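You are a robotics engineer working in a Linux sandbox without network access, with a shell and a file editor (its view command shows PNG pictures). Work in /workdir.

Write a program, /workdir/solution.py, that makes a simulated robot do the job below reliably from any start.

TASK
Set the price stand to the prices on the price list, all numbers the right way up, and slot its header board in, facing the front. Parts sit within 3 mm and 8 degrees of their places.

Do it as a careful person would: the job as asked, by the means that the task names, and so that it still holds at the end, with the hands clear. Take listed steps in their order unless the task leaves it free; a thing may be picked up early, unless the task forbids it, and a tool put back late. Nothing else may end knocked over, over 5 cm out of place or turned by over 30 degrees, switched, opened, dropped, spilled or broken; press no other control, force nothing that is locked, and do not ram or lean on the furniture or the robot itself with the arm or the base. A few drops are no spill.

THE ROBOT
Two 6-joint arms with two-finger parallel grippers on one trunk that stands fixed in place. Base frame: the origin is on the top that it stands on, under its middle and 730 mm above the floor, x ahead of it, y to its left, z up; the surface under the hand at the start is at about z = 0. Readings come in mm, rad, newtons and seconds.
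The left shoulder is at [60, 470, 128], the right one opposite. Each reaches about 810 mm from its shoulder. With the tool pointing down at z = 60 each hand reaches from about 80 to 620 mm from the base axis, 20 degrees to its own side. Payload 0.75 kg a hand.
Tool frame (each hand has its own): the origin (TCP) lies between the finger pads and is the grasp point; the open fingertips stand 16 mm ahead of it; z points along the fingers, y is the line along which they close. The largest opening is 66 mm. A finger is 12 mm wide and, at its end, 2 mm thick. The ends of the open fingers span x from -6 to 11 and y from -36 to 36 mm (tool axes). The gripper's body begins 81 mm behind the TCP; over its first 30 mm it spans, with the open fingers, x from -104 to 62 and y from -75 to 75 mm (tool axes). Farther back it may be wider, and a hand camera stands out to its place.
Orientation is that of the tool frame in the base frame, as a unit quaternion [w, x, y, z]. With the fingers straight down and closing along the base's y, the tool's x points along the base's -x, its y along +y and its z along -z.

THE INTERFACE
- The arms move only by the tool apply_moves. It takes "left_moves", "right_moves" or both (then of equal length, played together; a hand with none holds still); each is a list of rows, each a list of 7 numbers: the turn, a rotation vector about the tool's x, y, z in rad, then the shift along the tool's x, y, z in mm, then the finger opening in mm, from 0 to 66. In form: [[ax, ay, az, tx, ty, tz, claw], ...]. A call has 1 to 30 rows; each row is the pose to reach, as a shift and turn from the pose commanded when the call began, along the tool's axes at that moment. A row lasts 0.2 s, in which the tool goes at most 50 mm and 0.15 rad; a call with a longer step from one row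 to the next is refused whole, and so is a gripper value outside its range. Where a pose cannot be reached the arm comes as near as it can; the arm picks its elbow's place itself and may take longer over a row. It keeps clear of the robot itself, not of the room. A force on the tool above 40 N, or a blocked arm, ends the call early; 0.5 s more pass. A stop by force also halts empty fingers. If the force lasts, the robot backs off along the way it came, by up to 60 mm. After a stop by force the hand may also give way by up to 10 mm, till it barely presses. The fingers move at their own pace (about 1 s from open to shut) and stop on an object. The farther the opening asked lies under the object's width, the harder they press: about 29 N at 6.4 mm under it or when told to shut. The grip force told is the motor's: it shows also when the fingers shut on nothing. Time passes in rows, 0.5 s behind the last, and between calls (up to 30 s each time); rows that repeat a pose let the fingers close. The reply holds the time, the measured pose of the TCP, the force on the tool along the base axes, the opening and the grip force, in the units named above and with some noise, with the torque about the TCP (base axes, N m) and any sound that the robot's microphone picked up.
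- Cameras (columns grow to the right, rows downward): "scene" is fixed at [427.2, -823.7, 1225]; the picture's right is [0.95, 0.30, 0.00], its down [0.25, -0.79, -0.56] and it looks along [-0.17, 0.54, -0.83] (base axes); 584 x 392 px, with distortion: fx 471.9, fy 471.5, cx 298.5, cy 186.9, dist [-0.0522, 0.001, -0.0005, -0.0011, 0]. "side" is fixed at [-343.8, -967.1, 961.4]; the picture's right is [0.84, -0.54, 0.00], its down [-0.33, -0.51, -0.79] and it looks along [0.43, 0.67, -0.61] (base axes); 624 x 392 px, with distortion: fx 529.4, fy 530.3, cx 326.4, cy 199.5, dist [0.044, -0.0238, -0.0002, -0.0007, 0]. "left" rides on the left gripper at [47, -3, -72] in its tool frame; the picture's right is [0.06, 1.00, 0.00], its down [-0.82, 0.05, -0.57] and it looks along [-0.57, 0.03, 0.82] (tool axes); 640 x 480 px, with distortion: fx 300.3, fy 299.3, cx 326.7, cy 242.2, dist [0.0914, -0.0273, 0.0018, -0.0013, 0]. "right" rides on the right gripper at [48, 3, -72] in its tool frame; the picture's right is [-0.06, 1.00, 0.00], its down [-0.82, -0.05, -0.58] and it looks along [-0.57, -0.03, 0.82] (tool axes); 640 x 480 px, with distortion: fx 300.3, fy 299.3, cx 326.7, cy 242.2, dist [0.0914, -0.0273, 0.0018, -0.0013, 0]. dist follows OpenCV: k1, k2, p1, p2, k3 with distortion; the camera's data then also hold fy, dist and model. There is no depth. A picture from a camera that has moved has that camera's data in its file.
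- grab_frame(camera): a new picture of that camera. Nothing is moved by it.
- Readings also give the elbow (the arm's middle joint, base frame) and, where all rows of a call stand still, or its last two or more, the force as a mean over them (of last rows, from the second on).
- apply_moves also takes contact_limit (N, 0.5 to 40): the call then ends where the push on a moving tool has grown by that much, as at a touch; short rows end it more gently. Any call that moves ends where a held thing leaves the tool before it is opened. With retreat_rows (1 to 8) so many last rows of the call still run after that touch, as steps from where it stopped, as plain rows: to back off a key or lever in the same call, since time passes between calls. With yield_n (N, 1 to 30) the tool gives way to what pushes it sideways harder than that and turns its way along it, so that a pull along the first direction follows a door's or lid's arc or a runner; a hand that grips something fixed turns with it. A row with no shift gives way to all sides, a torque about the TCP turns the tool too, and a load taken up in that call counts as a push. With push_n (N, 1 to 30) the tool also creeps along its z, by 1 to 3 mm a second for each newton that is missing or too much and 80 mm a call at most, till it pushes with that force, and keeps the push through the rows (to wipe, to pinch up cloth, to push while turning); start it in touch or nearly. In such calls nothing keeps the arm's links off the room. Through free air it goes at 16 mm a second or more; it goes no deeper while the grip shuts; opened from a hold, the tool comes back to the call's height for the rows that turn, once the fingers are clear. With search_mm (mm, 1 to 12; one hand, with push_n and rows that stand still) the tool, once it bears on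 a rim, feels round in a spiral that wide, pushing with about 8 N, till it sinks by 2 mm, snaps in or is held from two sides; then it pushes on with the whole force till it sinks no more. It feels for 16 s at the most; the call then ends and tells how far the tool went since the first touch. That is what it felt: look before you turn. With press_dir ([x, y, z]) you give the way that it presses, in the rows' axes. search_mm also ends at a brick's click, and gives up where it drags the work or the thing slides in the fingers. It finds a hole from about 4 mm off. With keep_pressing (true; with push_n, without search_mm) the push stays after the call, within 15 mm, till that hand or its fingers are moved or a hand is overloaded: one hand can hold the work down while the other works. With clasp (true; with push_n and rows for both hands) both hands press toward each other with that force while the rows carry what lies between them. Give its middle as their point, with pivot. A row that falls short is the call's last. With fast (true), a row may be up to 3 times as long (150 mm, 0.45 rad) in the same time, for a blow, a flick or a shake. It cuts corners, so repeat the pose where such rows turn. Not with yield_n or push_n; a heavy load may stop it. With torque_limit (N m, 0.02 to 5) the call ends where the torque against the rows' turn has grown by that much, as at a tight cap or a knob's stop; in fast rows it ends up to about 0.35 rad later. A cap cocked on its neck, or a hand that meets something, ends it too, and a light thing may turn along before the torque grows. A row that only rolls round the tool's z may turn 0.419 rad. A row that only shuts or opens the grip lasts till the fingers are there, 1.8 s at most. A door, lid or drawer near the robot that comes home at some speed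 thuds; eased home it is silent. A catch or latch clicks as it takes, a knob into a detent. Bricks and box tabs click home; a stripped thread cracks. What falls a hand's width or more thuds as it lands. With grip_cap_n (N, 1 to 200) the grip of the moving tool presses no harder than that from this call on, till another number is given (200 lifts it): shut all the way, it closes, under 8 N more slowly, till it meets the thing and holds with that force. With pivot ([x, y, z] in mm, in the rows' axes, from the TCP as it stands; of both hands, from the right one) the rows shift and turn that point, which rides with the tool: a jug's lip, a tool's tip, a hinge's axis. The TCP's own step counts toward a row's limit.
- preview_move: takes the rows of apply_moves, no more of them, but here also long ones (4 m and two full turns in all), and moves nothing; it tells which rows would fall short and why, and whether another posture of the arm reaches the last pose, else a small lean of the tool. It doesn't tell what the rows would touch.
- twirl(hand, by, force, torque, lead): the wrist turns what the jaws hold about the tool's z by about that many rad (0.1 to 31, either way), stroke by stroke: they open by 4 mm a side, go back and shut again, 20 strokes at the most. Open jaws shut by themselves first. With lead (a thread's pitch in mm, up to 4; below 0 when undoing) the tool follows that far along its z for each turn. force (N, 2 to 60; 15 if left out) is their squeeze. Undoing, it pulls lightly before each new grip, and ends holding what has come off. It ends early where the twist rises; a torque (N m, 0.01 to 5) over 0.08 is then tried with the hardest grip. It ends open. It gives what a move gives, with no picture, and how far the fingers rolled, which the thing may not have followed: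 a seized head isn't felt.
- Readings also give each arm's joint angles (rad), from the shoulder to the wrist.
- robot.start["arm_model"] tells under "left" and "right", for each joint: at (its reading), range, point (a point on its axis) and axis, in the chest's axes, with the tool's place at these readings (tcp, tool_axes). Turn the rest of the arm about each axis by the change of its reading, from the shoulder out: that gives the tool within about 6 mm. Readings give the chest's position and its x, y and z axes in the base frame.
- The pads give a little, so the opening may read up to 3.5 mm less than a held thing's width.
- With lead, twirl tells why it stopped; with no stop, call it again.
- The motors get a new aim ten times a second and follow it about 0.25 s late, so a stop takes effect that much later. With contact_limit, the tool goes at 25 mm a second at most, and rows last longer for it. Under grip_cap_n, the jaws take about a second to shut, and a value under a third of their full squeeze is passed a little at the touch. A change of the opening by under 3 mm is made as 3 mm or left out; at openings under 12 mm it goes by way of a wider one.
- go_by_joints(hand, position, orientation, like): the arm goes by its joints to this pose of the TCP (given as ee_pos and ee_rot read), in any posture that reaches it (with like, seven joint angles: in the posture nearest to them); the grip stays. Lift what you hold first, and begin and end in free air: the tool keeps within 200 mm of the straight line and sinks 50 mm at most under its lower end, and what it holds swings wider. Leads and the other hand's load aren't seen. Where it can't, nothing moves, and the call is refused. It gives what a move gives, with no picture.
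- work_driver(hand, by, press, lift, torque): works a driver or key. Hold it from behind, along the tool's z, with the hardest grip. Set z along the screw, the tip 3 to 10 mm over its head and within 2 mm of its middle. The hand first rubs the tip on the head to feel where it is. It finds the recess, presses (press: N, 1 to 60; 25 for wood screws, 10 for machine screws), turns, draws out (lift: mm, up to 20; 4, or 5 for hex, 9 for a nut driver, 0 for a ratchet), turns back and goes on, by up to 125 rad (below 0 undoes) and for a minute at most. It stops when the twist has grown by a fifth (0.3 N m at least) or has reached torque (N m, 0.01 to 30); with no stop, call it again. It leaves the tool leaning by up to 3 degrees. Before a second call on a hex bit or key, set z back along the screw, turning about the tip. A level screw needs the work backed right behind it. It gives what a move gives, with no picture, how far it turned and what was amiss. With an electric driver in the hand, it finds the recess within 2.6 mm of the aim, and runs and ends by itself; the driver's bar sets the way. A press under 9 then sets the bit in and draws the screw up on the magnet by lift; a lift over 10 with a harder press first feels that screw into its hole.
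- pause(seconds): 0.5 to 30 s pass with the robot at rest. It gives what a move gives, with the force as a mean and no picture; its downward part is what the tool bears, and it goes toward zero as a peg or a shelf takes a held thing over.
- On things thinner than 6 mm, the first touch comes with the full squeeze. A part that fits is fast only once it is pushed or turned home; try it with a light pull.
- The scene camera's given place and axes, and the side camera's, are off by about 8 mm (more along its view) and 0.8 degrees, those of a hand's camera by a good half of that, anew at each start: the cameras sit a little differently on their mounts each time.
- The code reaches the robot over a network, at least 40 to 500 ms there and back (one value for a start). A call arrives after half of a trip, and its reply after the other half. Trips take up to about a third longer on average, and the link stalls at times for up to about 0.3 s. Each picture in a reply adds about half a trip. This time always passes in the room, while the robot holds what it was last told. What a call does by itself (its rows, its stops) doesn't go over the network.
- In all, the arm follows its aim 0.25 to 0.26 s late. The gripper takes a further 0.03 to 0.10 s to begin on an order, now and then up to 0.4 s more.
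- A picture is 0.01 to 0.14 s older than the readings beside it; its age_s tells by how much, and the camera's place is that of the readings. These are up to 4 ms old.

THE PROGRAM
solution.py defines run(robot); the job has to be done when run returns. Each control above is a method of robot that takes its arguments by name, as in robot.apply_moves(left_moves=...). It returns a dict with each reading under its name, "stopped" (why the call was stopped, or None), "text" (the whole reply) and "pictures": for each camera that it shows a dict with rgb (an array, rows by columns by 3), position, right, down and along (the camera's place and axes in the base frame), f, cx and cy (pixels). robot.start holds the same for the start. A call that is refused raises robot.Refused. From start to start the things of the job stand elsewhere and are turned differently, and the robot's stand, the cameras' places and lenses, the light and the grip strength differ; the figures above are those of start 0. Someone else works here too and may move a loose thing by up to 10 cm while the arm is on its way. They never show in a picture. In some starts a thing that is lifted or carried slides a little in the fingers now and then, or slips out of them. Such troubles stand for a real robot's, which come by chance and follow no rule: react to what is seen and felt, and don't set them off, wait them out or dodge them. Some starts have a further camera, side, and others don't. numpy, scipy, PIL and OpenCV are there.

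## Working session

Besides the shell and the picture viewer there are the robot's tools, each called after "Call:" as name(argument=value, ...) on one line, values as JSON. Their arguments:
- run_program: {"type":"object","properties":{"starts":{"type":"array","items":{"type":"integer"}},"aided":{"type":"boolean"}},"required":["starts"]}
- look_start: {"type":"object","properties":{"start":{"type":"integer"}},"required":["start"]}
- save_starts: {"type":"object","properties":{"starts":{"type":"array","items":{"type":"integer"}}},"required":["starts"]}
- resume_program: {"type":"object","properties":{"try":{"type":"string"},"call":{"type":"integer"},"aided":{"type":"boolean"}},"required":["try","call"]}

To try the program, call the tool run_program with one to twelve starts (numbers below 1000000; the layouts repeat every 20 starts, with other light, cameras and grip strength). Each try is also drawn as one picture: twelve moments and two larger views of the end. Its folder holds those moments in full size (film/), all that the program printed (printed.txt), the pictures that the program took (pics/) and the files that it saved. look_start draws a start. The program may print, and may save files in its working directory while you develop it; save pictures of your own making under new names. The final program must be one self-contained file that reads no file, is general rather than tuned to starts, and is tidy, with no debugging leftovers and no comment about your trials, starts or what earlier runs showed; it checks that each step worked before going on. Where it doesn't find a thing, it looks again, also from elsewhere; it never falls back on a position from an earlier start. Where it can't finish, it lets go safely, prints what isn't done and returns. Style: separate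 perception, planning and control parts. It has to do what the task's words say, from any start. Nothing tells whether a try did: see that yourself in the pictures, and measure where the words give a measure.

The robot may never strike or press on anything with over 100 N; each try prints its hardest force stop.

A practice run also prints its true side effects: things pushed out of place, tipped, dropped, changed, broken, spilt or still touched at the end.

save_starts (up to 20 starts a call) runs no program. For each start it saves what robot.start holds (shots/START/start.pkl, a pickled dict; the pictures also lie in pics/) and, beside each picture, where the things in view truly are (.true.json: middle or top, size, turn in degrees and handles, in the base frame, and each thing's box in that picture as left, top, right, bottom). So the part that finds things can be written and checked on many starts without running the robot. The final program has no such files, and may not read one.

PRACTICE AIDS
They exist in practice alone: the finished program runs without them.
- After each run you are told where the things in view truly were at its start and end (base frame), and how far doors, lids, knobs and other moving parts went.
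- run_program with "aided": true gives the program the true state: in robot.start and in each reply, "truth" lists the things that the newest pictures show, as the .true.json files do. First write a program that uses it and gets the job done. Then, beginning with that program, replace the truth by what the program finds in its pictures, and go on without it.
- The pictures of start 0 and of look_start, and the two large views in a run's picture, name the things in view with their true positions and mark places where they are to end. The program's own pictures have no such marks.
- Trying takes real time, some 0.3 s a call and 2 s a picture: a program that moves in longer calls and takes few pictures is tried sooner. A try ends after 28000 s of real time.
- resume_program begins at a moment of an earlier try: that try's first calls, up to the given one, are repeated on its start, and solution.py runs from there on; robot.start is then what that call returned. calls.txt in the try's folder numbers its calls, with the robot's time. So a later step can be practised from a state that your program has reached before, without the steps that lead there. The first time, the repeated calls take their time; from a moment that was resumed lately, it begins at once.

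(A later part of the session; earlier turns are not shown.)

```bash
cd /workdir && ls -la . parts dev runs && wc -l parts/*.py
```

```text
.:
total 44
drwxr-xr-x  9 agent agent 4096 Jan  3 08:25 .
drwxr-xr-x 22 root  root  4096 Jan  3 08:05 ..
drwxr-xr-x  2 agent agent 4096 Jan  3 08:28 dev
drwxr-xr-x  2 agent agent 4096 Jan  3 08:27 parts
drwxr-xr-x  2 agent agent 4096 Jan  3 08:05 pics
drwxr-xr-x 11 agent agent 4096 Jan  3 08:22 runs
drwxr-xr-x 22 agent agent 4096 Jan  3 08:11 shots
-rw-r--r--  1 agent agent 2592 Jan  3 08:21 solution.py
drwxr-xr-x  3 agent agent 4096 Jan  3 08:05 start0
drwxr-xr-x  2 agent agent 4096 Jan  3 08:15 v

dev:
total 35196
drwxr-xr-x 2 agent agent     4096 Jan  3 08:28 .
drwxr-xr-x 9 agent agent     4096 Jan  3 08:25 ..
-rw-r--r-- 1 agent agent     1510 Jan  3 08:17 an1.py
-rw-r--r-- 1 agent agent  1643559 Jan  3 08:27 blocks.pkl
-rw-r--r-- 1 agent agent   856493 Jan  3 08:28 cams.pkl
-rw-r--r-- 1 agent agent      793 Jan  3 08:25 data.py
-rw-r--r-- 1 agent agent 32540162 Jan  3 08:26 faces.pkl
-rw-r--r-- 1 agent agent     1461 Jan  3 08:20 fing.py
-rw-r--r-- 1 agent agent     2503 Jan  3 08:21 fing2.py
-rw-r--r-- 1 agent agent     2232 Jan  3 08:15 fit0.py
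-rw-r--r-- 1 agent agent     4584 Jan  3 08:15 fit1.py
-rw-r--r-- 1 agent agent     3188 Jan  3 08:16 fit2.py
-rw-r--r-- 1 agent agent     4395 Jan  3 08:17 fit2b.py
-rw-r--r-- 1 agent agent      932 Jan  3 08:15 geo.py
-rw-r--r-- 1 agent agent     1502 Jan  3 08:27 glyphs.py
-rw-r--r-- 1 agent agent      251 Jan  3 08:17 lib.py
-rw-r--r-- 1 agent agent      657 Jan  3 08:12 mont.py
-rw-r--r-- 1 agent agent     1483 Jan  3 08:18 probe_head.py
-rw-r--r-- 1 agent agent      881 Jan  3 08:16 rect1.py
-rw-r--r-- 1 agent agent      348 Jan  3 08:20 showlog.py
-rw-r--r-- 1 agent agent     2234 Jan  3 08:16 standfit.pkl
-rw-r--r-- 1 agent agent   884644 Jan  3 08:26 stands.pkl
-rw-r--r-- 1 agent agent      781 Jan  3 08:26 t2.py
-rw-r--r-- 1 agent agent     1190 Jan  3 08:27 t_block.py
-rw-r--r-- 1 agent agent     2259 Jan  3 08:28 t_cal.py
-rw-r--r-- 1 agent agent     1225 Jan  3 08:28 t_cal2.py
-rw-r--r-- 1 agent agent     1053 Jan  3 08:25 t_stand.py
-rw-r--r-- 1 agent agent     1938 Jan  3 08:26 templ.py

parts:
total 56
drwxr-xr-x 2 agent agent  4096 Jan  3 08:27 .
drwxr-xr-x 9 agent agent  4096 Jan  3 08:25 ..
-rw-r--r-- 1 agent agent   477 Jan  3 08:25 00_head.py
-rw-r--r-- 1 agent agent  4788 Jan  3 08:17 10_geometry.py
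-rw-r--r-- 1 agent agent 11829 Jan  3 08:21 20_pictures.py
-rw-r--r-- 1 agent agent  2158 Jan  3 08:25 25_hand.py
-rw-r--r-- 1 agent agent  6891 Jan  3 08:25 30_stand.py
-rw-r--r-- 1 agent agent  2937 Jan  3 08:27 35_glyphs.py
-rw-r--r-- 1 agent agent  6059 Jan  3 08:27 36_blocks.py

runs:
total 44
drwxr-xr-x 11 agent agent 4096 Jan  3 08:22 .
drwxr-xr-x  9 agent agent 4096 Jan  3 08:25 ..
drwxr-xr-x  3 agent agent 4096 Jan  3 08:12 002_start2
drwxr-xr-x  4 agent agent 4096 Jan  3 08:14 003_start2
drwxr-xr-x  4 agent agent 4096 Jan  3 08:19 004_start2
drwxr-xr-x  4 agent agent 4096 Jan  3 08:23 005_start0
drwxr-xr-x  4 agent agent 4096 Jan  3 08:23 005_start14
drwxr-xr-x  4 agent agent 4096 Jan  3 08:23 005_start17
drwxr-xr-x  4 agent agent 4096 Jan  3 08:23 005_start18
drwxr-xr-x  4 agent agent 4096 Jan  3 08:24 005_start4
drwxr-xr-x  4 agent agent 4096 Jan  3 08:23 005_start9
   16 parts/00_head.py
  129 parts/10_geometry.py
  238 parts/20_pictures.py
   40 parts/25_hand.py
  132 parts/30_stand.py
   34 parts/35_glyphs.py
  111 parts/36_blocks.py
  700 total
```

```bash
cd /workdir && cat parts/00_head.py parts/10_geometry.py parts/20_pictures.py
```

```text
"""Sets a price stand to the prices on the price list and slots its header board in.

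Lengths are in mm and angles in rad. Poses are 4x4 matrices in the base frame unless
their name says otherwise.
"""
import copy
import itertools
import math
from dataclasses import dataclass, field
from functools import cached_property

import cv2
import numpy as np
from numpy.linalg import norm
from scipy.optimize import linear_sum_assignment
from scipy.spatial.transform import Rotation
# ======================================================================
# Geometry
# ======================================================================

UP = np.array([0.0, 0.0, 1.0])
DEG = math.pi / 180


def pose(rotation=None, position=(0, 0, 0)):
    """A 4x4 rigid transform."""
    out = np.eye(4)
    if rotation is not None:
        out[:3, :3] = rotation
    out[:3, 3] = position
    return out


def turn(vector):
    return cv2.Rodrigues(np.array(vector, float))[0]


def turn_vector(rotation):
    skew = np.array([rotation[2, 1] - rotation[1, 2], rotation[0, 2] - rotation[2, 0],
                     rotation[1, 0] - rotation[0, 1]]) / 2
    sine, cosine = norm(skew), (np.trace(rotation) - 1) / 2
    if cosine < -0.99:
        return Rotation.from_matrix(rotation).as_rotvec()
    return skew if sine < 1e-12 else skew * math.atan2(sine, cosine) / sine


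def shift(x=0.0, y=0.0, z=0.0):
    return pose(None, (x, y, z))


def flat_pose(x, y, yaw, z=0.0):
    return pose(turn((0, 0, yaw)), (x, y, z))


def yaw_of(frame):
    return math.atan2(frame[1, 0] - frame[0, 1], frame[0, 0] + frame[1, 1])


def tilt_of(frame):
    return math.acos(np.clip(frame[2, 2], -1, 1))


def inverse(frame):
    return pose(frame[:3, :3].T, -frame[:3, :3].T @ frame[:3, 3])


def twist(vector):
    """The transform of a 6-vector: rotation vector, then shift."""
    return pose(turn(vector[:3]), vector[3:6])


def untwist(frame):
    return np.concatenate([turn_vector(frame[:3, :3]), frame[:3, 3]])


def carry(frame, points):
    return np.asarray(points, float) @ frame[:3, :3].T + frame[:3, 3]


def unit(vectors):
    return vectors / np.maximum(norm(vectors, axis=-1, keepdims=True), 1e-12)


def wrap(angle):
    return (angle + math.pi) % (2 * math.pi) - math.pi


def nearest_rotation(matrix):
    u, _, v = np.linalg.svd(matrix)
    return u @ v


def grid(*axes):
    return np.stack(np.meshgrid(*axes, indexing="ij"), -1).reshape(-1, len(axes)).astype(float)


class Kinematics:
    """One arm. Its six angles are waist, upper arm and elbow pitch, forearm roll,
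    wrist pitch and wrist roll, all zero with the arm stretched out along x."""

    USED = [0, 1, 3, 4, 5, 6]
    AXES = np.array([[0, 0, 1], [0, 1, 0], [0, 1, 0], [1, 0, 0], [0, 1, 0], [1, 0, 0]], float)
    FLANGE = np.array([[0, 0, 1], [0, 1, 0], [-1, 0, 0]], float)

    def __init__(self, model, chest_height):
        point, axis = np.array(model["point"])[self.USED], np.array(model["axis"])[self.USED]
        tool_axes = np.array(model["tool_axes"]).T
        self.shoulder = point[1] + chest_height * UP
        self.upper, self.fore = norm(point[2] - point[1]), norm(point[4] - point[2])
        self.hand = (np.array(model["tcp"]) - point[4]) @ tool_axes
        angles = self.solve(pose(tool_axes, np.array(model["tcp"]) + chest_height * UP))
        self.sign = np.sign((self.chain(angles)[2] * axis).sum(1))
        self.zero = wrap(angles - self.sign * np.array(model["at"])[self.USED])
        self.limits = np.sort(self.sign[:, None] * np.array(model["range"])[self.USED] + self.zero[:, None])

    def chain(self, angles):
        """The tool's pose, and a point on each joint's axis and that axis."""
        rotation, position = np.eye(3), self.shoulder
        points, axes = [], []
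        for angle, axis, length in zip(angles, self.AXES, (0, self.upper, self.fore, 0, 0, 0)):
            points.append(position)
            axes.append(rotation @ axis)
            rotation = rotation @ turn(axis * angle)
            position = position + length * rotation[:, 0]
        rotation = rotation @ self.FLANGE
        return pose(rotation, position + rotation @ self.hand), np.array(points), np.array(axes)

    def tool(self, angles):
        return self.chain(angles)[0]

    def slack(self, tool):
        """How much farther the arm could stretch at this pose."""
        return self.upper + self.fore - norm(carry(tool, -self.hand) - self.shoulder)

    def solve(self, tool):
        """The angles for a pose, elbow up; for a pose out of reach, the stretched arm's."""
        wrist = carry(tool, -self.hand) - self.shoulder
        waist = math.atan2(wrist[1], wrist[0])
        bend = math.acos(np.clip((wrist @ wrist - self.upper ** 2 - self.fore ** 2)
                                 / (2 * self.upper * self.fore), -1, 1))
        lift = (-math.atan2(wrist[2], math.hypot(wrist[0], wrist[1]))
                - math.atan2(self.fore * math.sin(bend), self.upper + self.fore * math.cos(bend)))
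        rest = (turn((0, 0, waist)) @ turn((0, lift + bend, 0))).T @ tool[:3, :3] @ self.FLANGE.T
        return np.array([waist, lift, bend, math.atan2(rest[1, 0], -rest[2, 0]),
                         math.acos(np.clip(rest[0, 0], -1, 1)), math.atan2(rest[0, 1], rest[0, 2])])
# ======================================================================
# Perception: pictures, and fitting a model's edges to them
# ======================================================================

class View:
    """One picture and its lens."""

    def __init__(self, picture):
        self.rgb = np.asarray(picture["rgb"], np.float32)
        self.focal = np.array([picture["f"], picture.get("fy", picture["f"])])
        self.centre = np.array([picture["cx"], picture["cy"]])
        self.distortion = np.array(picture.get("dist", np.zeros(5)), float)
        axes = np.column_stack([picture["right"], picture["down"], picture["along"]])
        self.told = pose(nearest_rotation(axes), picture["position"])
        self.camera = self.told
        self.covered = np.zeros(self.rgb.shape[:2], np.uint8)

    @cached_property
    def smooth(self):
        return cv2.GaussianBlur(self.rgb, (0, 0), 0.7)

    def project(self, points):
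        """Pixels of points that are given in the camera's frame."""
        flat = np.clip(points[..., :2] / np.maximum(points[..., 2:], 1e-3), -50, 50)
        x, y = flat[..., 0], flat[..., 1]
        k1, k2, p1, p2, _ = self.distortion
        square = np.minimum(x * x + y * y, 2.0)
        scale = 1 + k1 * square + k2 * square ** 2
        return np.stack([x * scale + 2 * p1 * x * y + p2 * (square + 2 * x * x),
                         y * scale + 2 * p2 * x * y + p1 * (square + 2 * y * y)], -1) * self.focal + self.centre

    def pixels(self, points):
        """Pixels of points that are given in the base frame."""
        return self.project(carry(inverse(self.camera), points))

    def rays(self, pixels):
        """Lines of sight in the camera's frame, scaled to depth 1."""
        matrix = np.array([[self.focal[0], 0, self.centre[0]], [0, self.focal[1], self.centre[1]], [0, 0, 1]])
        flat = cv2.undistortPoints(np.array(pixels, float).reshape(-1, 1, 2), matrix, self.distortion)[:, 0]
        return np.column_stack([flat, np.ones(len(flat))])

    def at_height(self, pixels, height):
        """Where lines of sight meet a level plane."""
        ways, eye = self.rays(pixels) @ self.camera[:3, :3].T, self.camera[:3, 3]
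        return eye + ways * ((height - eye[2]) / np.minimum(ways[:, 2:], -1e-3))

    def shows(self, pixels, margin=2):
        height, width = self.covered.shape
        u, v = pixels[..., 0], pixels[..., 1]
        inside = (u >= margin) & (u <= width - 1 - margin) & (v >= margin + 1) & (v <= height - 1 - margin)
        return inside & (self.covered[np.clip(v, 0, height - 1).astype(int), np.clip(u, 0, width - 1).astype(int)] == 0)


def sample(image, pixels):
    """The image's values at any array of pixel positions."""
    flat = np.asarray(pixels, np.float32).reshape(-1, 2)
    count = len(flat)
    padded = np.zeros((count // 1024 + 1, 1024, 2), np.float32)
    padded.reshape(-1, 2)[:count] = flat
    values = cv2.remap(image, padded, None, cv2.INTER_LINEAR, borderMode=cv2.BORDER_REPLICATE)
    return values.reshape((-1,) + image.shape[2:])[:count].reshape(pixels.shape[:-1] + image.shape[2:])


def disc(size):
    return cv2.getStructuringElement(cv2.MORPH_ELLIPSE, (size, size))


def standardised(values):
    """Rows with zero mean and unit length, so that dot products are correlations."""
    return unit(values - values.mean(-1, keepdims=True))


class Solid:
    """A convex body; each face lists its corners anticlockwise as seen from outside."""

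    def __init__(self, corners, faces):
        self.corners, self.faces = np.array(corners, float), faces
        first, second, third = (self.corners[[face[k] for face in faces]] for k in range(3))
        self.normals = unit(np.cross(second - first, third - second))
        self.offsets = (self.normals * first).sum(1)

    @classmethod
    def box(cls, low, high):
        corners = [(x, y, z) for z in (low[2], high[2])
                   for x, y in ((low[0], low[1]), (high[0], low[1]), (high[0], high[1]), (low[0], high[1]))]
        return cls(corners, [(0, 3, 2, 1), (4, 5, 6, 7), (0, 1, 5, 4), (1, 2, 6, 5), (2, 3, 7, 6), (3, 0, 4, 7)])

    def distance(self, points):
        """Distance to the nearest face's plane; negative inside."""
        return (points @ self.normals.T - self.offsets).max(-1)

    def hides(self, points, eye, margin):
        """Whether the body, grown by the margin, lies between the points and the eye."""
        gap = self.offsets + margin - points @ self.normals.T
        rate = (eye - points) @ self.normals.T
        crossing = gap / np.where(np.abs(rate) < 1e-9, 1e-9, rate)
        enters = np.where(rate < 0, crossing, 0).max(1)
        leaves = np.where(rate >= 0, crossing, 1).min(1)
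        return np.maximum(enters, 0) < np.minimum(leaves, 1)

    def ridges(self):
        """Each edge's two ends and the normals of its two faces."""
        sides = {}
        for normal, face in zip(self.normals, self.faces):
            for ends in zip(face, face[1:] + face[:1]):
                sides.setdefault(tuple(sorted(ends)), []).append(normal)
        return [(self.corners[a], self.corners[b], *normals) for (a, b), normals in sides.items()]


PRINTED, OUTLINE, CREASE, STROKE = range(4)


class Edges:
    """Points along a model's edges.

    PRINTED edges and bright STROKEs lie in one face. An OUTLINE counts where just one
    of its two faces is seen, a CREASE where both are. `colour` weighs red, green and
    blue into a value that rises toward `rising`, or either way where that is zero.
    """

    def __init__(self, lines):
        rows = []
        for group, (start, end, count, kind, rising, colour, faces) in enumerate(lines):
            start, end = np.array(start, float), np.array(end, float)
            for part in (np.arange(count) + 1) / (count + 1):
                rows.append((start + part * (end - start), unit(end - start), kind, rising, colour,
                             faces[0], faces[-1], group))
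        (self.points, self.along, self.kind, self.rising, self.colour,
         self.face, self.other_face, self.group) = (np.array(column) for column in zip(*rows))

    def facing(self, eye):
        sight = unit(eye - self.points)
        one, other = (sight * self.face).sum(1), (sight * self.other_face).sum(1)
        least, most = np.minimum(one, other), np.maximum(one, other)
        return np.where(self.kind == OUTLINE, (least < 0) & (most > 0.08), least > 0.15)


def rectangle(corner, first, second, spacing, inward, colour):
    """The four PRINTED lines of a rectangle whose normal is first x second."""
    corner, first, second = (np.array(v, float) for v in (corner, first, second))
    normal = unit(np.cross(first, second))
    sides = [(corner, first, second), (corner + second, first, -second),
             (corner, second, first), (corner + first, second, -first)]
    return [(start, start + run, max(1, round(norm(run) / spacing)), PRINTED, inward * unit(across), colour, [normal])
            for start, run, across in sides]


@dataclass
class Matches:
    """For each edge point in view, the strongest edges of the picture across it."""
    index: np.ndarray
    pixels: np.ndarray
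    normals: np.ndarray
    offsets: np.ndarray
    strengths: np.ndarray


def match_edges(view, edges, seen_as, reach, screens=()):
    """Searches `reach` pixels across the edges of a model that lies at `seen_as` in the
    camera's frame. Screens are (solid, its pose in the model's frame, margin)."""
    eye = inverse(seen_as)[:3, 3]
    points = carry(seen_as, edges.points)
    pixels = view.project(points)
    usable = edges.facing(eye) & (points[:, 2] > 20) & view.shows(pixels, 3)
    for solid, place, margin in screens:
        local = inverse(place)
        usable[usable] = ~solid.hides(carry(local, edges.points[usable]), carry(local, eye), margin)
    index = np.flatnonzero(usable)
    points, pixels = points[index], pixels[index]
    along = unit(view.project(points + 0.1 * edges.along[index] @ seen_as[:3, :3].T) - pixels)
    normals = np.column_stack([-along[:, 1], along[:, 0]])
    side = (normals * (view.project(points + 0.1 * edges.rising[index] @ seen_as[:3, :3].T) - pixels)).sum(1)
    normals[side < 0] *= -1

    steps = np.arange(-reach - 3.5, reach + 3.6, 0.5)
    patch = (pixels[:, None, None] + steps[:, None, None] * normals[:, None, None]
             + np.array([-1.5, 0, 1.5])[:, None] * along[:, None, None])
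    profile = (sample(view.smooth, patch).mean(2) * edges.colour[index, None]).sum(-1)
    slope = profile[:, 8:-4] - profile[:, 4:-8]
    ridge = profile[:, 6:-6] - (profile[:, 12:] + profile[:, :-12]) / 2 - np.abs(profile[:, 12:] - profile[:, :-12]) / 2
    signed = edges.rising[index].any(1)[:, None]
    response = np.where((edges.kind[index] == STROKE)[:, None], ridge, np.where(signed, slope, np.abs(slope)))

    before, at, after = response[:, :-2], response[:, 1:-1], response[:, 2:]
    free = view.shows(patch[:, 7:-7, 1], 1)
    strengths = np.where((at >= before) & (at > after) & (at > 2.5) & free, at, 0)
    offsets = steps[7:-7] + 0.25 * (before - after) / np.minimum(before - 2 * at + after, -1e-3)
    best = np.argsort(-strengths, 1)[:, :3]
    return Matches(index, pixels, normals, np.take_along_axis(offsets, best, 1), np.take_along_axis(strengths, best, 1))


def pixel_slopes(view, seen_as, points):
    """Pixels of model points, and how they move with a twist of the model in its own frame."""
    moves = np.concatenate([np.cross(np.eye(3), points[:, None]) * 1e-4,
                            np.broadcast_to(np.eye(3) * 1e-2, (len(points), 3, 3))], 1)
    pixels = view.project(carry(seen_as, points))
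    moved = view.project(carry(seen_as, points[:, None] + moves))
    return pixels, (moved - pixels[:, None]) / np.repeat([1e-4, 1e-2], 3)[:, None]


@dataclass
class Fit:
    """A model's pose in a camera's frame, with the information matrix of a twist of it."""
    seen_as: np.ndarray
    information: np.ndarray
    visible: np.ndarray
    agreeing: np.ndarray

    @property
    def share(self):
        return len(self.agreeing) / max(len(self.visible), 1)


def spread(turning, shifting):
    """The covariance of a twist, from standard deviations in degrees and mm."""
    return np.diag(np.concatenate([np.broadcast_to(turning, 3) * DEG, np.broadcast_to(shifting, 3)]) ** 2)


def fit_edges(view, edges, guess, doubt, reaches, screens=(), start=None):
    """Refines the pose `guess`, of covariance `doubt`, with ever shorter searches."""
    seen_as, stiffness = guess if start is None else start, np.linalg.inv(doubt)
    for reach in reaches:
        found = match_edges(view, edges, seen_as, reach, screens)
        if len(found.index) < 6:
            return Fit(seen_as, np.zeros((6, 6)), found.index, found.index[:0])
        rows = np.arange(len(found.index))
        trust = np.minimum(found.strengths / 12, 1) * found.strengths / np.maximum(found.strengths[:, :1], 1e-6)
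        for scale in np.maximum(reach * np.array([0.6, 0.4, 0.25, 0.15]), 0.6):
            pixels, slopes = pixel_slopes(view, seen_as, edges.points[found.index])
            slopes = (slopes * found.normals[:, None]).sum(-1)
            misses = found.offsets - ((pixels - found.pixels) * found.normals).sum(1)[:, None]
            weights = trust / (1 + (misses / (1.5 * scale)) ** 2) ** 2
            choice = weights.argmax(1)
            miss, weight = misses[rows, choice], weights[rows, choice] / scale ** 2
            information = slopes.T @ (slopes * weight[:, None])
            pull = slopes.T @ (weight * miss) + stiffness @ untwist(inverse(seen_as) @ guess)
            seen_as = seen_as @ twist(np.linalg.solve(information + stiffness, pull))
    return Fit(seen_as, information, found.index, found.index[(np.abs(miss) < 1.2) & (trust[rows, choice] > 0.15)])
```

```bash
cd /workdir && cat parts/25_hand.py parts/30_stand.py parts/36_blocks.py; head -c 700 parts/35_glyphs.py; echo; cat dev/lib.py dev/data.py dev/probe_head.py dev/mont.py dev/showlog.py
```

```text
# ======================================================================
# Perception: the fingers in their own camera
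# ======================================================================

TIP_REACH = 16.0
PAD_MIDDLE = 2.4


def finger_outline(side, opening):
    """A finger as its camera sees it, in the tool frame: up its inner edge, across its tip,
    down its outer edge and out along its root."""
    return np.array([(-24.2, 6.1, -44), (-2.55, 0, TIP_REACH), (7.3, 0, TIP_REACH), (7.3, 2.15, TIP_REACH),
                     (16.5, 21.4, -29), (17.5, 90, -31)]) * (1, side, 1) + (0, side * opening / 2, 0)


def cover_fingers(view, mount, opening, margin):
    """Marks the pixels that the fingers hide; `mount` is the camera's pose in the tool frame."""
    mask = np.zeros_like(view.covered)
    for side in (-1, 1):
        pixels = view.project(carry(inverse(mount), finger_outline(side, opening)))
        ends = [(pixels[-1, 0], 2000), pixels[0] + 8 * (pixels[0] - pixels[1])]
        cv2.fillPoly(mask, [np.vstack([pixels, ends]).round().astype(np.int32)], 1)
    view.covered = cv2.dilate(mask, disc(2 * margin + 1))


def locate_fingers(views, told_mount, opening):
    """The camera's true pose in the tool frame, from what stays dark in all its pictures."""
    brightest = np.max([np.minimum(view.smooth.max(2), 110) for view in views], 0)
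    still = copy.copy(views[0])
    still.smooth, still.covered = np.dstack([brightest] * 3), np.zeros_like(still.covered)
    lines = []
    for side in (-1, 1):
        root, heel, toe, rim, knee, _ = finger_outline(side, opening)
        lines += [(heel, toe, 8, PRINTED, (0, -side, 0), GREEN, [-UP]),
                  (rim, (rim + 2 * knee) / 3, 14, PRINTED, (1, 0, 0), GREEN, [-UP]),
                  (heel, (heel + 2 * root) / 3, 14, PRINTED, (0, -side, 0), GREEN, [-UP])]
    edges, guess = Edges(lines), inverse(told_mount)
    fit = max((fit_edges(still, edges, guess, spread(0.5, 6), (20, 12, 6, 3, 2), start=guess @ shift(*offset))
               for offset in grid((-6, 0, 6), (-6, 0, 6), (-4, 4))), key=lambda fit: len(fit.agreeing))
    return fit if fit.share > 0.75 else None
# ======================================================================
# Perception: the price stand
# ======================================================================

RED, GREEN, BLUE = np.eye(3)
WOOD_SHADE = np.array([1.2, 0.8, 0.0])


def woodness(view):
    """Per pixel, from 0 for grey, cream or black to 1 for brown."""
    red, _, blue = cv2.split(cv2.GaussianBlur(view.rgb, (0, 0), 1.2))
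    return np.clip(((red - blue) / (red + blue + 12) - 0.11) / 0.12, 0, 1)


def search_table(view, evidence, probes, weights, count):
    """The level poses at which a model's weighted probe points gather the most evidence."""
    cell, border = 4.0, 42
    xs, ys = np.arange(60, 660, cell), np.arange(-540, 540, cell)
    wide = [axis[0] + cell * (np.arange(len(axis) + 2 * border) - border) for axis in (xs, ys)]
    maps = {}
    for height in set(probes[:, 2]):
        points = carry(inverse(view.camera), grid(*wide, [height]))
        pixels = view.project(points)
        values = sample(evidence, pixels) * (view.shows(pixels) & (points[:, 2] > 20))
        maps[height] = cv2.blur(values.reshape(len(wide[0]), -1), (3, 3))
    peaks = []
    for yaw in np.arange(0, 360, 5) * DEG:
        cells = np.round(carry(flat_pose(0, 0, yaw), probes)[:, :2] / cell).astype(int) + border
        score = np.zeros((len(xs), len(ys)), np.float32)
        for (i, j), height, weight in zip(cells, probes[:, 2], weights):
            cv2.scaleAdd(maps[height][i:i + len(xs), j:j + len(ys)], float(weight), score, score)
        i, j = np.unravel_index(score.argmax(), score.shape)
        peaks.append((score[i, j], xs[i], ys[j], yaw))
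    chosen = []
    for score, x, y, yaw in sorted(peaks, reverse=True):
        if score > 0 and all(abs(wrap(yaw - yaw_of(other))) > 12 * DEG for other in chosen):
            chosen.append(flat_pose(x, y, yaw))
    return chosen[:count]


def doubt_of(seen_as, camera_doubt):
    """The covariance that a camera's own doubt gives to the pose of a thing it sees."""
    back = inverse(seen_as)
    transfer = np.zeros((6, 6))
    transfer[:3, :3] = transfer[3:, 3:] = back[:3, :3]
    transfer[3:, :3] = np.cross(back[:3, 3], back[:3, :3], axis=0)
    return transfer @ camera_doubt @ transfer.T


class Stand:
    """The stand's shape. Its frame lies on the table, x along the rows and y to the back.
    Rows count from the front, columns from the units' hole."""

    HALF_WIDTH, HALF_DEPTH, ROW_DEPTH, ROWS, COLUMNS = 108.0, 109.0, 48.0, 4, 4
    HEIGHTS = (16.6, 25.95, 35.3, 44.65, 56.0)
    HOLE, HOLE_DEPTH = 23.2, 8.0
    LABEL = (60.0, 24.0)
    SLOT, SLOT_DEPTH = (121.0, 6.0), 12.0
    SLOT_MOUTH = shift(0, 96, 56)

    def __init__(self):
        self.fronts = [row * self.ROW_DEPTH - self.HALF_DEPTH for row in range(self.ROWS + 1)]
        self.steps = [Solid.box((-self.HALF_WIDTH, front, 0), (self.HALF_WIDTH, self.HALF_DEPTH, height))
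                      for front, height in zip(self.fronts, self.HEIGHTS)]
        self.screens = [(step, np.eye(4), -0.3) for step in self.steps]
        self.edges = Edges(self._outline() + self._markings())
        self.probes, self.probe_weights = self._probes()

    def mouth(self, row, column):
        """The middle of a hole's rim."""
        return shift(70 - 31 * column, self.fronts[row] + 24, self.HEIGHTS[row])

    def label(self, row):
        return shift(-71.5, self.fronts[row] + 20, self.HEIGHTS[row] + 0.2)

    def _outline(self):
        w, d, none = self.HALF_WIDTH, self.HALF_DEPTH, np.zeros(3)
        ridges = [((-w, -d, 0), (w, -d, 0), (0, -1, 0), -UP), ((-w, d, 0), (w, d, 0), (0, 1, 0), -UP),
                  ((-w, d, self.HEIGHTS[-1]), (w, d, self.HEIGHTS[-1]), (0, 1, 0), UP),
                  ((-w, -d, self.HEIGHTS[0]), (w, -d, self.HEIGHTS[0]), (0, -1, 0), UP)]
        for side in (-1, 1):
            ridges.append(((side * w, -d, 0), (side * w, d, 0), (side, 0, 0), -UP))
            for front, back, height in zip(self.fronts, self.fronts[1:] + [d], self.HEIGHTS):
                ridges.append(((side * w, front, height), (side * w, back, height), (side, 0, 0), UP))
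        return [(a, b, round(math.dist(a, b) / 8), OUTLINE, none + one + other, BLUE, [none + one, other])
                for a, b, one, other in ridges]

    def _markings(self):
        def patch(middle, size, spacing, inward, colour):
            return rectangle(middle[:3, 3] - (size[0] / 2, size[1] / 2, 0), (size[0], 0, 0), (0, size[1], 0),
                             spacing, inward, colour)

        lines = patch(self.SLOT_MOUTH, self.SLOT, 7, -1, WOOD_SHADE)
        yen = [(88.9, 15, 88.9, 28.5, 4), (101.1, 15, 101.1, 28.5, 4), (95, 22, 95, 28.5, 1),
               (88.9, 28.5, 101.1, 28.5, 4), (88.9, 22, 101.1, 22, 4)]
        for row, (front, height) in enumerate(zip(self.fronts[:-1], self.HEIGHTS)):
            lines += patch(self.label(row), self.LABEL, 5, 1, GREEN)
            for column in range(self.COLUMNS - 1):
                lines += patch(self.mouth(row, column), (self.HOLE, self.HOLE), 5, -1, WOOD_SHADE)
            lines += [((x0, front + y0, height + 0.2), (x1, front + y1, height + 0.2), count, STROKE,
                       np.zeros(3), GREEN, [UP]) for x0, y0, x1, y1, count in yen]
        return lines

    def _probes(self):
        wood, paper = [grid(np.linspace(-98, 98, 9), [98], [self.HEIGHTS[-1]])], []
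        for front, height in zip(self.fronts[:-1], self.HEIGHTS):
            wood += [grid([-32, 0, 35, 70], [front + 20], [height]),
                     grid(np.linspace(-98, 98, 6), [front + 2, front + 38], [height])]
            paper.append(grid([-95, -71, -48], [front + 14, front + 26], [height]))
        wood, paper = np.vstack(wood), np.vstack(paper)
        return np.vstack([wood, paper]), np.repeat([1.0, -1.5], [len(wood), len(paper)])

    def track(self, view, place, doubt, reaches, screens=()):
        """Fits the stand near where it is thought to be; None if it isn't there."""
        guess = inverse(view.camera) @ place
        fit = fit_edges(view, self.edges, guess, doubt_of(guess, doubt), reaches, self.screens + list(screens))
        marks = np.isin(self.edges.kind, (PRINTED, STROKE))
        proven = marks[fit.agreeing].sum() >= max(20, 0.55 * marks[fit.visible].sum())
        return fit if proven and fit.share > 0.55 and len(fit.agreeing) >= 35 else None

    def find(self, view, doubt, screens=()):
        """Looks for the stand anywhere on the table."""
        wood = woodness(view)
        if (wood * (view.covered == 0)).mean() < 0.01:
            return None
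        fits = [self.track(view, place, doubt, (20, 14, 8, 4, 2), screens)
                for place in search_table(view, wood - 0.5, self.probes, self.probe_weights, 6)]
        return max((fit for fit in fits if fit and len(fit.agreeing) > 120),
                   key=lambda fit: fit.share, default=None)


STAND = Stand()
class BlockShape:
    """A number block. Its frame lies in its foot, y toward the high back edge; the digit
    is printed on the sloping top, with a red line along the low front edge."""

    HALF, FRONT, BACK, CHAMFER = 11.0, 23.0, 32.0, 1.5
    SLOPE = (BACK - FRONT) / (2 * HALF)
    LINE = np.array([(-7, -9.15), (7, -9.15), (7, -7.85), (-7, -7.85)])
    MIDDLE = np.array([0, 0, 14.0])

    def __init__(self):
        box = Solid.box((-self.HALF, -self.HALF, 0), (self.HALF, self.HALF, self.BACK))
        box.corners[4:6, 2] = self.FRONT
        self.solid = Solid(box.corners, box.faces)
        box.corners[:4, 2] = self.CHAMFER
        body = [(a, b, 8, kind, np.zeros(3), RED, [one, other])
                for a, b, one, other in Solid(box.corners, box.faces).ridges() for kind in (OUTLINE, CREASE)]
        self.plain_edges = Edges(body)
        self.edges = [Edges(body + self._print_lines(loops + [self.LINE])) for loops in DIGIT_OUTLINES]
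        self.spots = grid(np.linspace(-8.75, 8.75, 26), np.linspace(-9.8, 9.8, 29))
        self.prints = {blur: np.array([self._drawn(loops + [self.LINE], blur) for loops in DIGIT_OUTLINES])
                       for blur in (0.45, 0.9)}
        self.line_print = self._drawn([self.LINE], 0.8)
        inks = np.array([self._drawn(loops, 0.45) for loops in DIGIT_OUTLINES])
        self.ink_middle = (inks @ self.spots / inks.sum(1, keepdims=True)).mean(0)

    def on_top(self, spots):
        height = (self.FRONT + self.BACK) / 2 + self.SLOPE * spots[..., 1:] + 0.2
        return np.concatenate([spots, height], -1)

    def _print_lines(self, loops):
        normal, lines = self.solid.normals[1], []
        for loop in map(self.on_top, loops):
            for a, b in zip(loop, np.roll(loop, -1, 0)):
                if norm(b - a) > 1.25:
                    lines.append((a, b, max(1, round(norm(b - a) / 2.2)), PRINTED,
                                  unit(np.cross(b - a, normal)), GREEN, [normal]))
        return lines

    def _drawn(self, loops, blur):
        canvas = np.zeros((240, 240), np.float32)
        cv2.fillPoly(canvas, [np.round(loop * 10 + 120).astype(np.int32) for loop in loops], 1)
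        return sample(cv2.GaussianBlur(canvas, (0, 0), 10 * blur), self.spots * 10 + 120)

    def read(self, view, seen_as):
        """How well each digit matches the print on a block's top."""
        pixels = view.project(carry(seen_as, self.on_top(self.spots)))
        shown = view.shows(pixels)
        if shown.mean() < 0.7:
            return np.zeros(10)
        shade = sample(view.smooth, pixels[shown])[:, 1]
        light = np.column_stack([np.ones(shown.sum()), self.spots[shown]])
        bright = shade > np.median(shade)
        ink = -shade / np.maximum(light @ np.linalg.lstsq(light[bright], shade[bright], rcond=None)[0], 1)
        return np.max([standardised(prints[:, shown]) @ standardised(ink) for prints in self.prints.values()], 0)

    def _ink_marks(self, view):
        """Where dark marks of a digit's size on a pale ground would lie on a block's top."""
        red = view.smooth[..., 0]
        ground = cv2.morphologyEx(view.smooth, cv2.MORPH_CLOSE, np.ones((15, 15)))
        pale = (ground[..., 0] > 60) & (ground[..., 1] > 0.78 * ground[..., 0])
        ink = ((red < 0.6 * ground[..., 0]) & pale & (view.covered == 0)).astype(np.uint8)
        _, _, stats, middles = cv2.connectedComponentsWithStats(ink)
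        big = stats[:, cv2.CC_STAT_AREA] > 25
        return middles[1:][big[1:]], stats[1:, cv2.CC_STAT_AREA][big[1:]]

    def find(self, view, floor=0.0):
        """Upright blocks on a level `floor`, as (digit, how well it matches, Fit)."""
        marks, areas = self._ink_marks(view)
        found = []
        for mark, area in zip(marks, areas):
            spot, right, below = view.at_height([mark, mark + (1, 0), mark + (0, 1)],
                                                floor + self.on_top(self.ink_middle)[2])
            pixel_area = norm(np.cross(right - spot, below - spot))
            if 18 < area * pixel_area < 190 and pixel_area < 2.2:
                block = self._identify(view, spot)
                if block and all(norm((block[2].seen_as - other[2].seen_as)[:3, 3]) > 15 for other in found):
                    found.append(block)
        return found

    def _identify(self, view, spot):
        to_camera, top = inverse(view.camera), self.on_top(self.spots)

        def likeness(trials):
            poses = [to_camera @ flat_pose(*spot[:2], yaw, spot[2]) @ shift(*-self.on_top(self.ink_middle + (x, y)))
                     for yaw, x, y in trials]
            colours = sample(view.smooth, view.project(np.array([carry(trial, top) for trial in poses])))
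            digits = standardised(-colours[..., 1]) @ standardised(self.prints[0.9]).T
            line = standardised(colours[..., 0] - colours[..., 1]) @ standardised(self.line_print)
            return poses, digits + 0.3 * line[:, None]

        yaws = np.arange(0, 360, 8) * DEG
        rough = likeness(grid(yaws, [0], [0]))[1].max(1)
        peaks = np.flatnonzero((rough >= np.roll(rough, 1)) & (rough > np.roll(rough, -1)) & (rough > 0.4))
        best = None
        for peak in sorted(peaks, key=lambda k: -rough[k])[:3]:
            poses, scores = likeness(grid(yaws[peak] + np.array([-6, 0, 6]) * DEG, (-0.8, 0, 0.8), (-1.2, 0, 1.2)))
            trial, digit = np.unravel_index(scores.argmax(), scores.shape)
            if scores.max() < 0.62:
                continue
            fit = Fit(poses[trial], None, None, None)
            for reaches in ((3, 2), (2,)):
                fit = fit_edges(view, self.edges[digit], poses[trial], spread((4, 4, 8), (10, 10, 12)), reaches,
                                start=fit.seen_as)
                matches = self.read(view, fit.seen_as)
                digit = int(matches.argmax())
            if matches[digit] > 0.86 and fit.share > 0.7 and (best is None or matches[digit] > best[1]):
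                best = (digit, matches[digit], fit)
        return best


BLOCK = BlockShape()
# ======================================================================
# Perception: the number blocks
# ======================================================================

# Outlines of the digits 0 to 9 on a block as seen from above, in tenths of a mm.
DIGIT_OUTLINES = [[np.array([point.split(",") for point in loop.split()], float) / 10 for loop in text.split("/")]
                  for text in (
    "7,86 -20,84 -36,76 -50,54 -54,32 -54,-2 -46,-34 -31,-52 -8,-59 13,-57 31,-48 44,-29 50,-4 48,37 42,61 27,79 "
    "/ -7,66 6,66 15,58 20,42 22,18 18,-23 12,-34 0,-39 -12,-38 -18,-32 -24,-21 -26,-3 -26,26 -24,49 -18,60",
    "-13,84 -44,64 -48,59 -48,53 -43,46 -18,61 -13,60 -10,57 -10,-3
import glob,pickle,sys,os,json,time
os.environ['OPENBLAS_NUM_THREADS']='1'
for _f in sorted(glob.glob('/workdir/parts/*.py')): exec(compile(open(_f).read(),_f,'exec'))
from mont import mont
np.set_printoptions(suppress=True,linewidth=200,precision=3)
from lib import *
def tool(r,h):
    w,x,y,z=r[h+'_ee_rot']; return pose(Rotation.from_quat([x,y,z,w]).as_matrix(),r[h+'_ee_pos'])
def load(run):
    L=pickle.load(open(f'/workdir/runs/{run}/log.pkl','rb')); out=[]; last=None; truth={}
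    for i,(t,r) in enumerate(L):
        if 'time_s' in r: last=r
        tr=r.get('truth',[])
        for a in (tr['things'] if isinstance(tr,dict) else tr): truth[tuple(a['centre'])]=a
        if t[0]=='pic' and t[1] in('left','right'):
            v=View(r['pictures'][t[1]]); v.hand=t[1]; v.read=last; v.i=i; v.tool=tool(last,t[1]); v.w=last[t[1]+'_gripper_width']; out.append(v)
    return L[0][1],out,list(truth.values())
def tpose(a,z=0): return flat_pose(a['centre'][0],a['centre'][1],a['yaw']*DEG,z)
RUNS=[f'005_start{i}' for i in(0,4,9,14,17,18)]
import numpy as np, pickle, time
from scipy.spatial.transform import Rotation as Rot
LOG=[]
def rec(tag,r):
    LOG.append((tag,r)); return r
def down(yaw=0,pitch=0):
    return Rot.from_euler('z',yaw,degrees=True)*Rot.from_euler('y',180+pitch,degrees=True)
def q(R):
    x,y,z,w=R.as_quat(); return [w,x,y,z]
def show(tag,r,h):
    print(tag,'t',r['time_s'],r[h+'_ee_pos'],r[h+'_ee_rot'],'F',r[h+'_force'],'w',r[h+'_gripper_width'],r['stopped'],list(r.get('pictures',{})))
def go(robot,h,p,yaw=0,pitch=0,pic=True):
    try:
        r=rec(('go',h,p,yaw,pitch),robot.go_by_joints(hand=h,position=list(p),orientation=q(down(yaw,pitch))))
    except robot.Refused as e:
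        print('refused',h,p,yaw,pitch,e); return
    show(('go',h,p,yaw,pitch),r,h)
    if pic: return rec(('pic',h),robot.grab_frame(camera=h))
def save():
    pickle.dump(LOG,open('log.pkl','wb'))
def mv(robot,h,rows,pic=False,**k):
    r=rec(('mv',h,rows,k),robot.apply_moves(**{h+'_moves':rows},**k)); show(('mv',rows[-1],k),r,h)
    if r['stopped'] or k: print('   ',[l for l in r['text'].split('\n') if not l.startswith(('left_','right_','chest','time'))], [x for x in r if not x.startswith(('left_','right_','chest','time'))])
    if pic: snap(robot,h)
    return r
def snap(robot,h):
    print('pic',len(LOG),h); return rec(('pic',h),robot.grab_frame(camera=h))
def go2(robot,h,p,yaw=0,pitch=0,pic=True):
    go(robot,h,p,yaw,pitch,False); rec(('pause',h),robot.pause(seconds=0.8))
    if pic: snap(robot,h)
import cv2, numpy as np, sys
def mont(ims, cols, scale=1.0, labels=None, interp=cv2.INTER_CUBIC):
    ims=[cv2.resize(i,None,fx=scale,fy=scale,interpolation=interp if scale>1 else cv2.INTER_AREA) if scale!=1 else i for i in ims]
    ims=[cv2.cvtColor(i,cv2.COLOR_GRAY2BGR) if i.ndim==2 else i for i in ims]
    h=max(i.shape[0] for i in ims); w=max(i.shape[1] for i in ims)
    rows=(len(ims)+cols-1)//cols
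    M=np.zeros((rows*h,cols*w,3),np.uint8)
    for k,i in enumerate(ims):
        r,c=divmod(k,cols)
        M[r*h:r*h+i.shape[0],c*w:c*w+i.shape[1]]=i
        if labels: cv2.putText(M,str(labels[k]),(c*w+2,r*h+12),0,0.42,(0,255,255),1)
    return M
import sys,pickle
from mont import *
L=pickle.load(open(sys.argv[1]+'/log.pkl','rb'))
ids=[int(a) for a in sys.argv[4:]]
print([(i,t[1]) for i,(t,r) in enumerate(L) if t[0]=='pic'] if not ids else '')
if ids: cv2.imwrite('v/a.png',mont([list(L[i][1]['pictures'].values())[0]['rgb'][...,::-1] for i in ids],int(sys.argv[2]),float(sys.argv[3]),ids))
```

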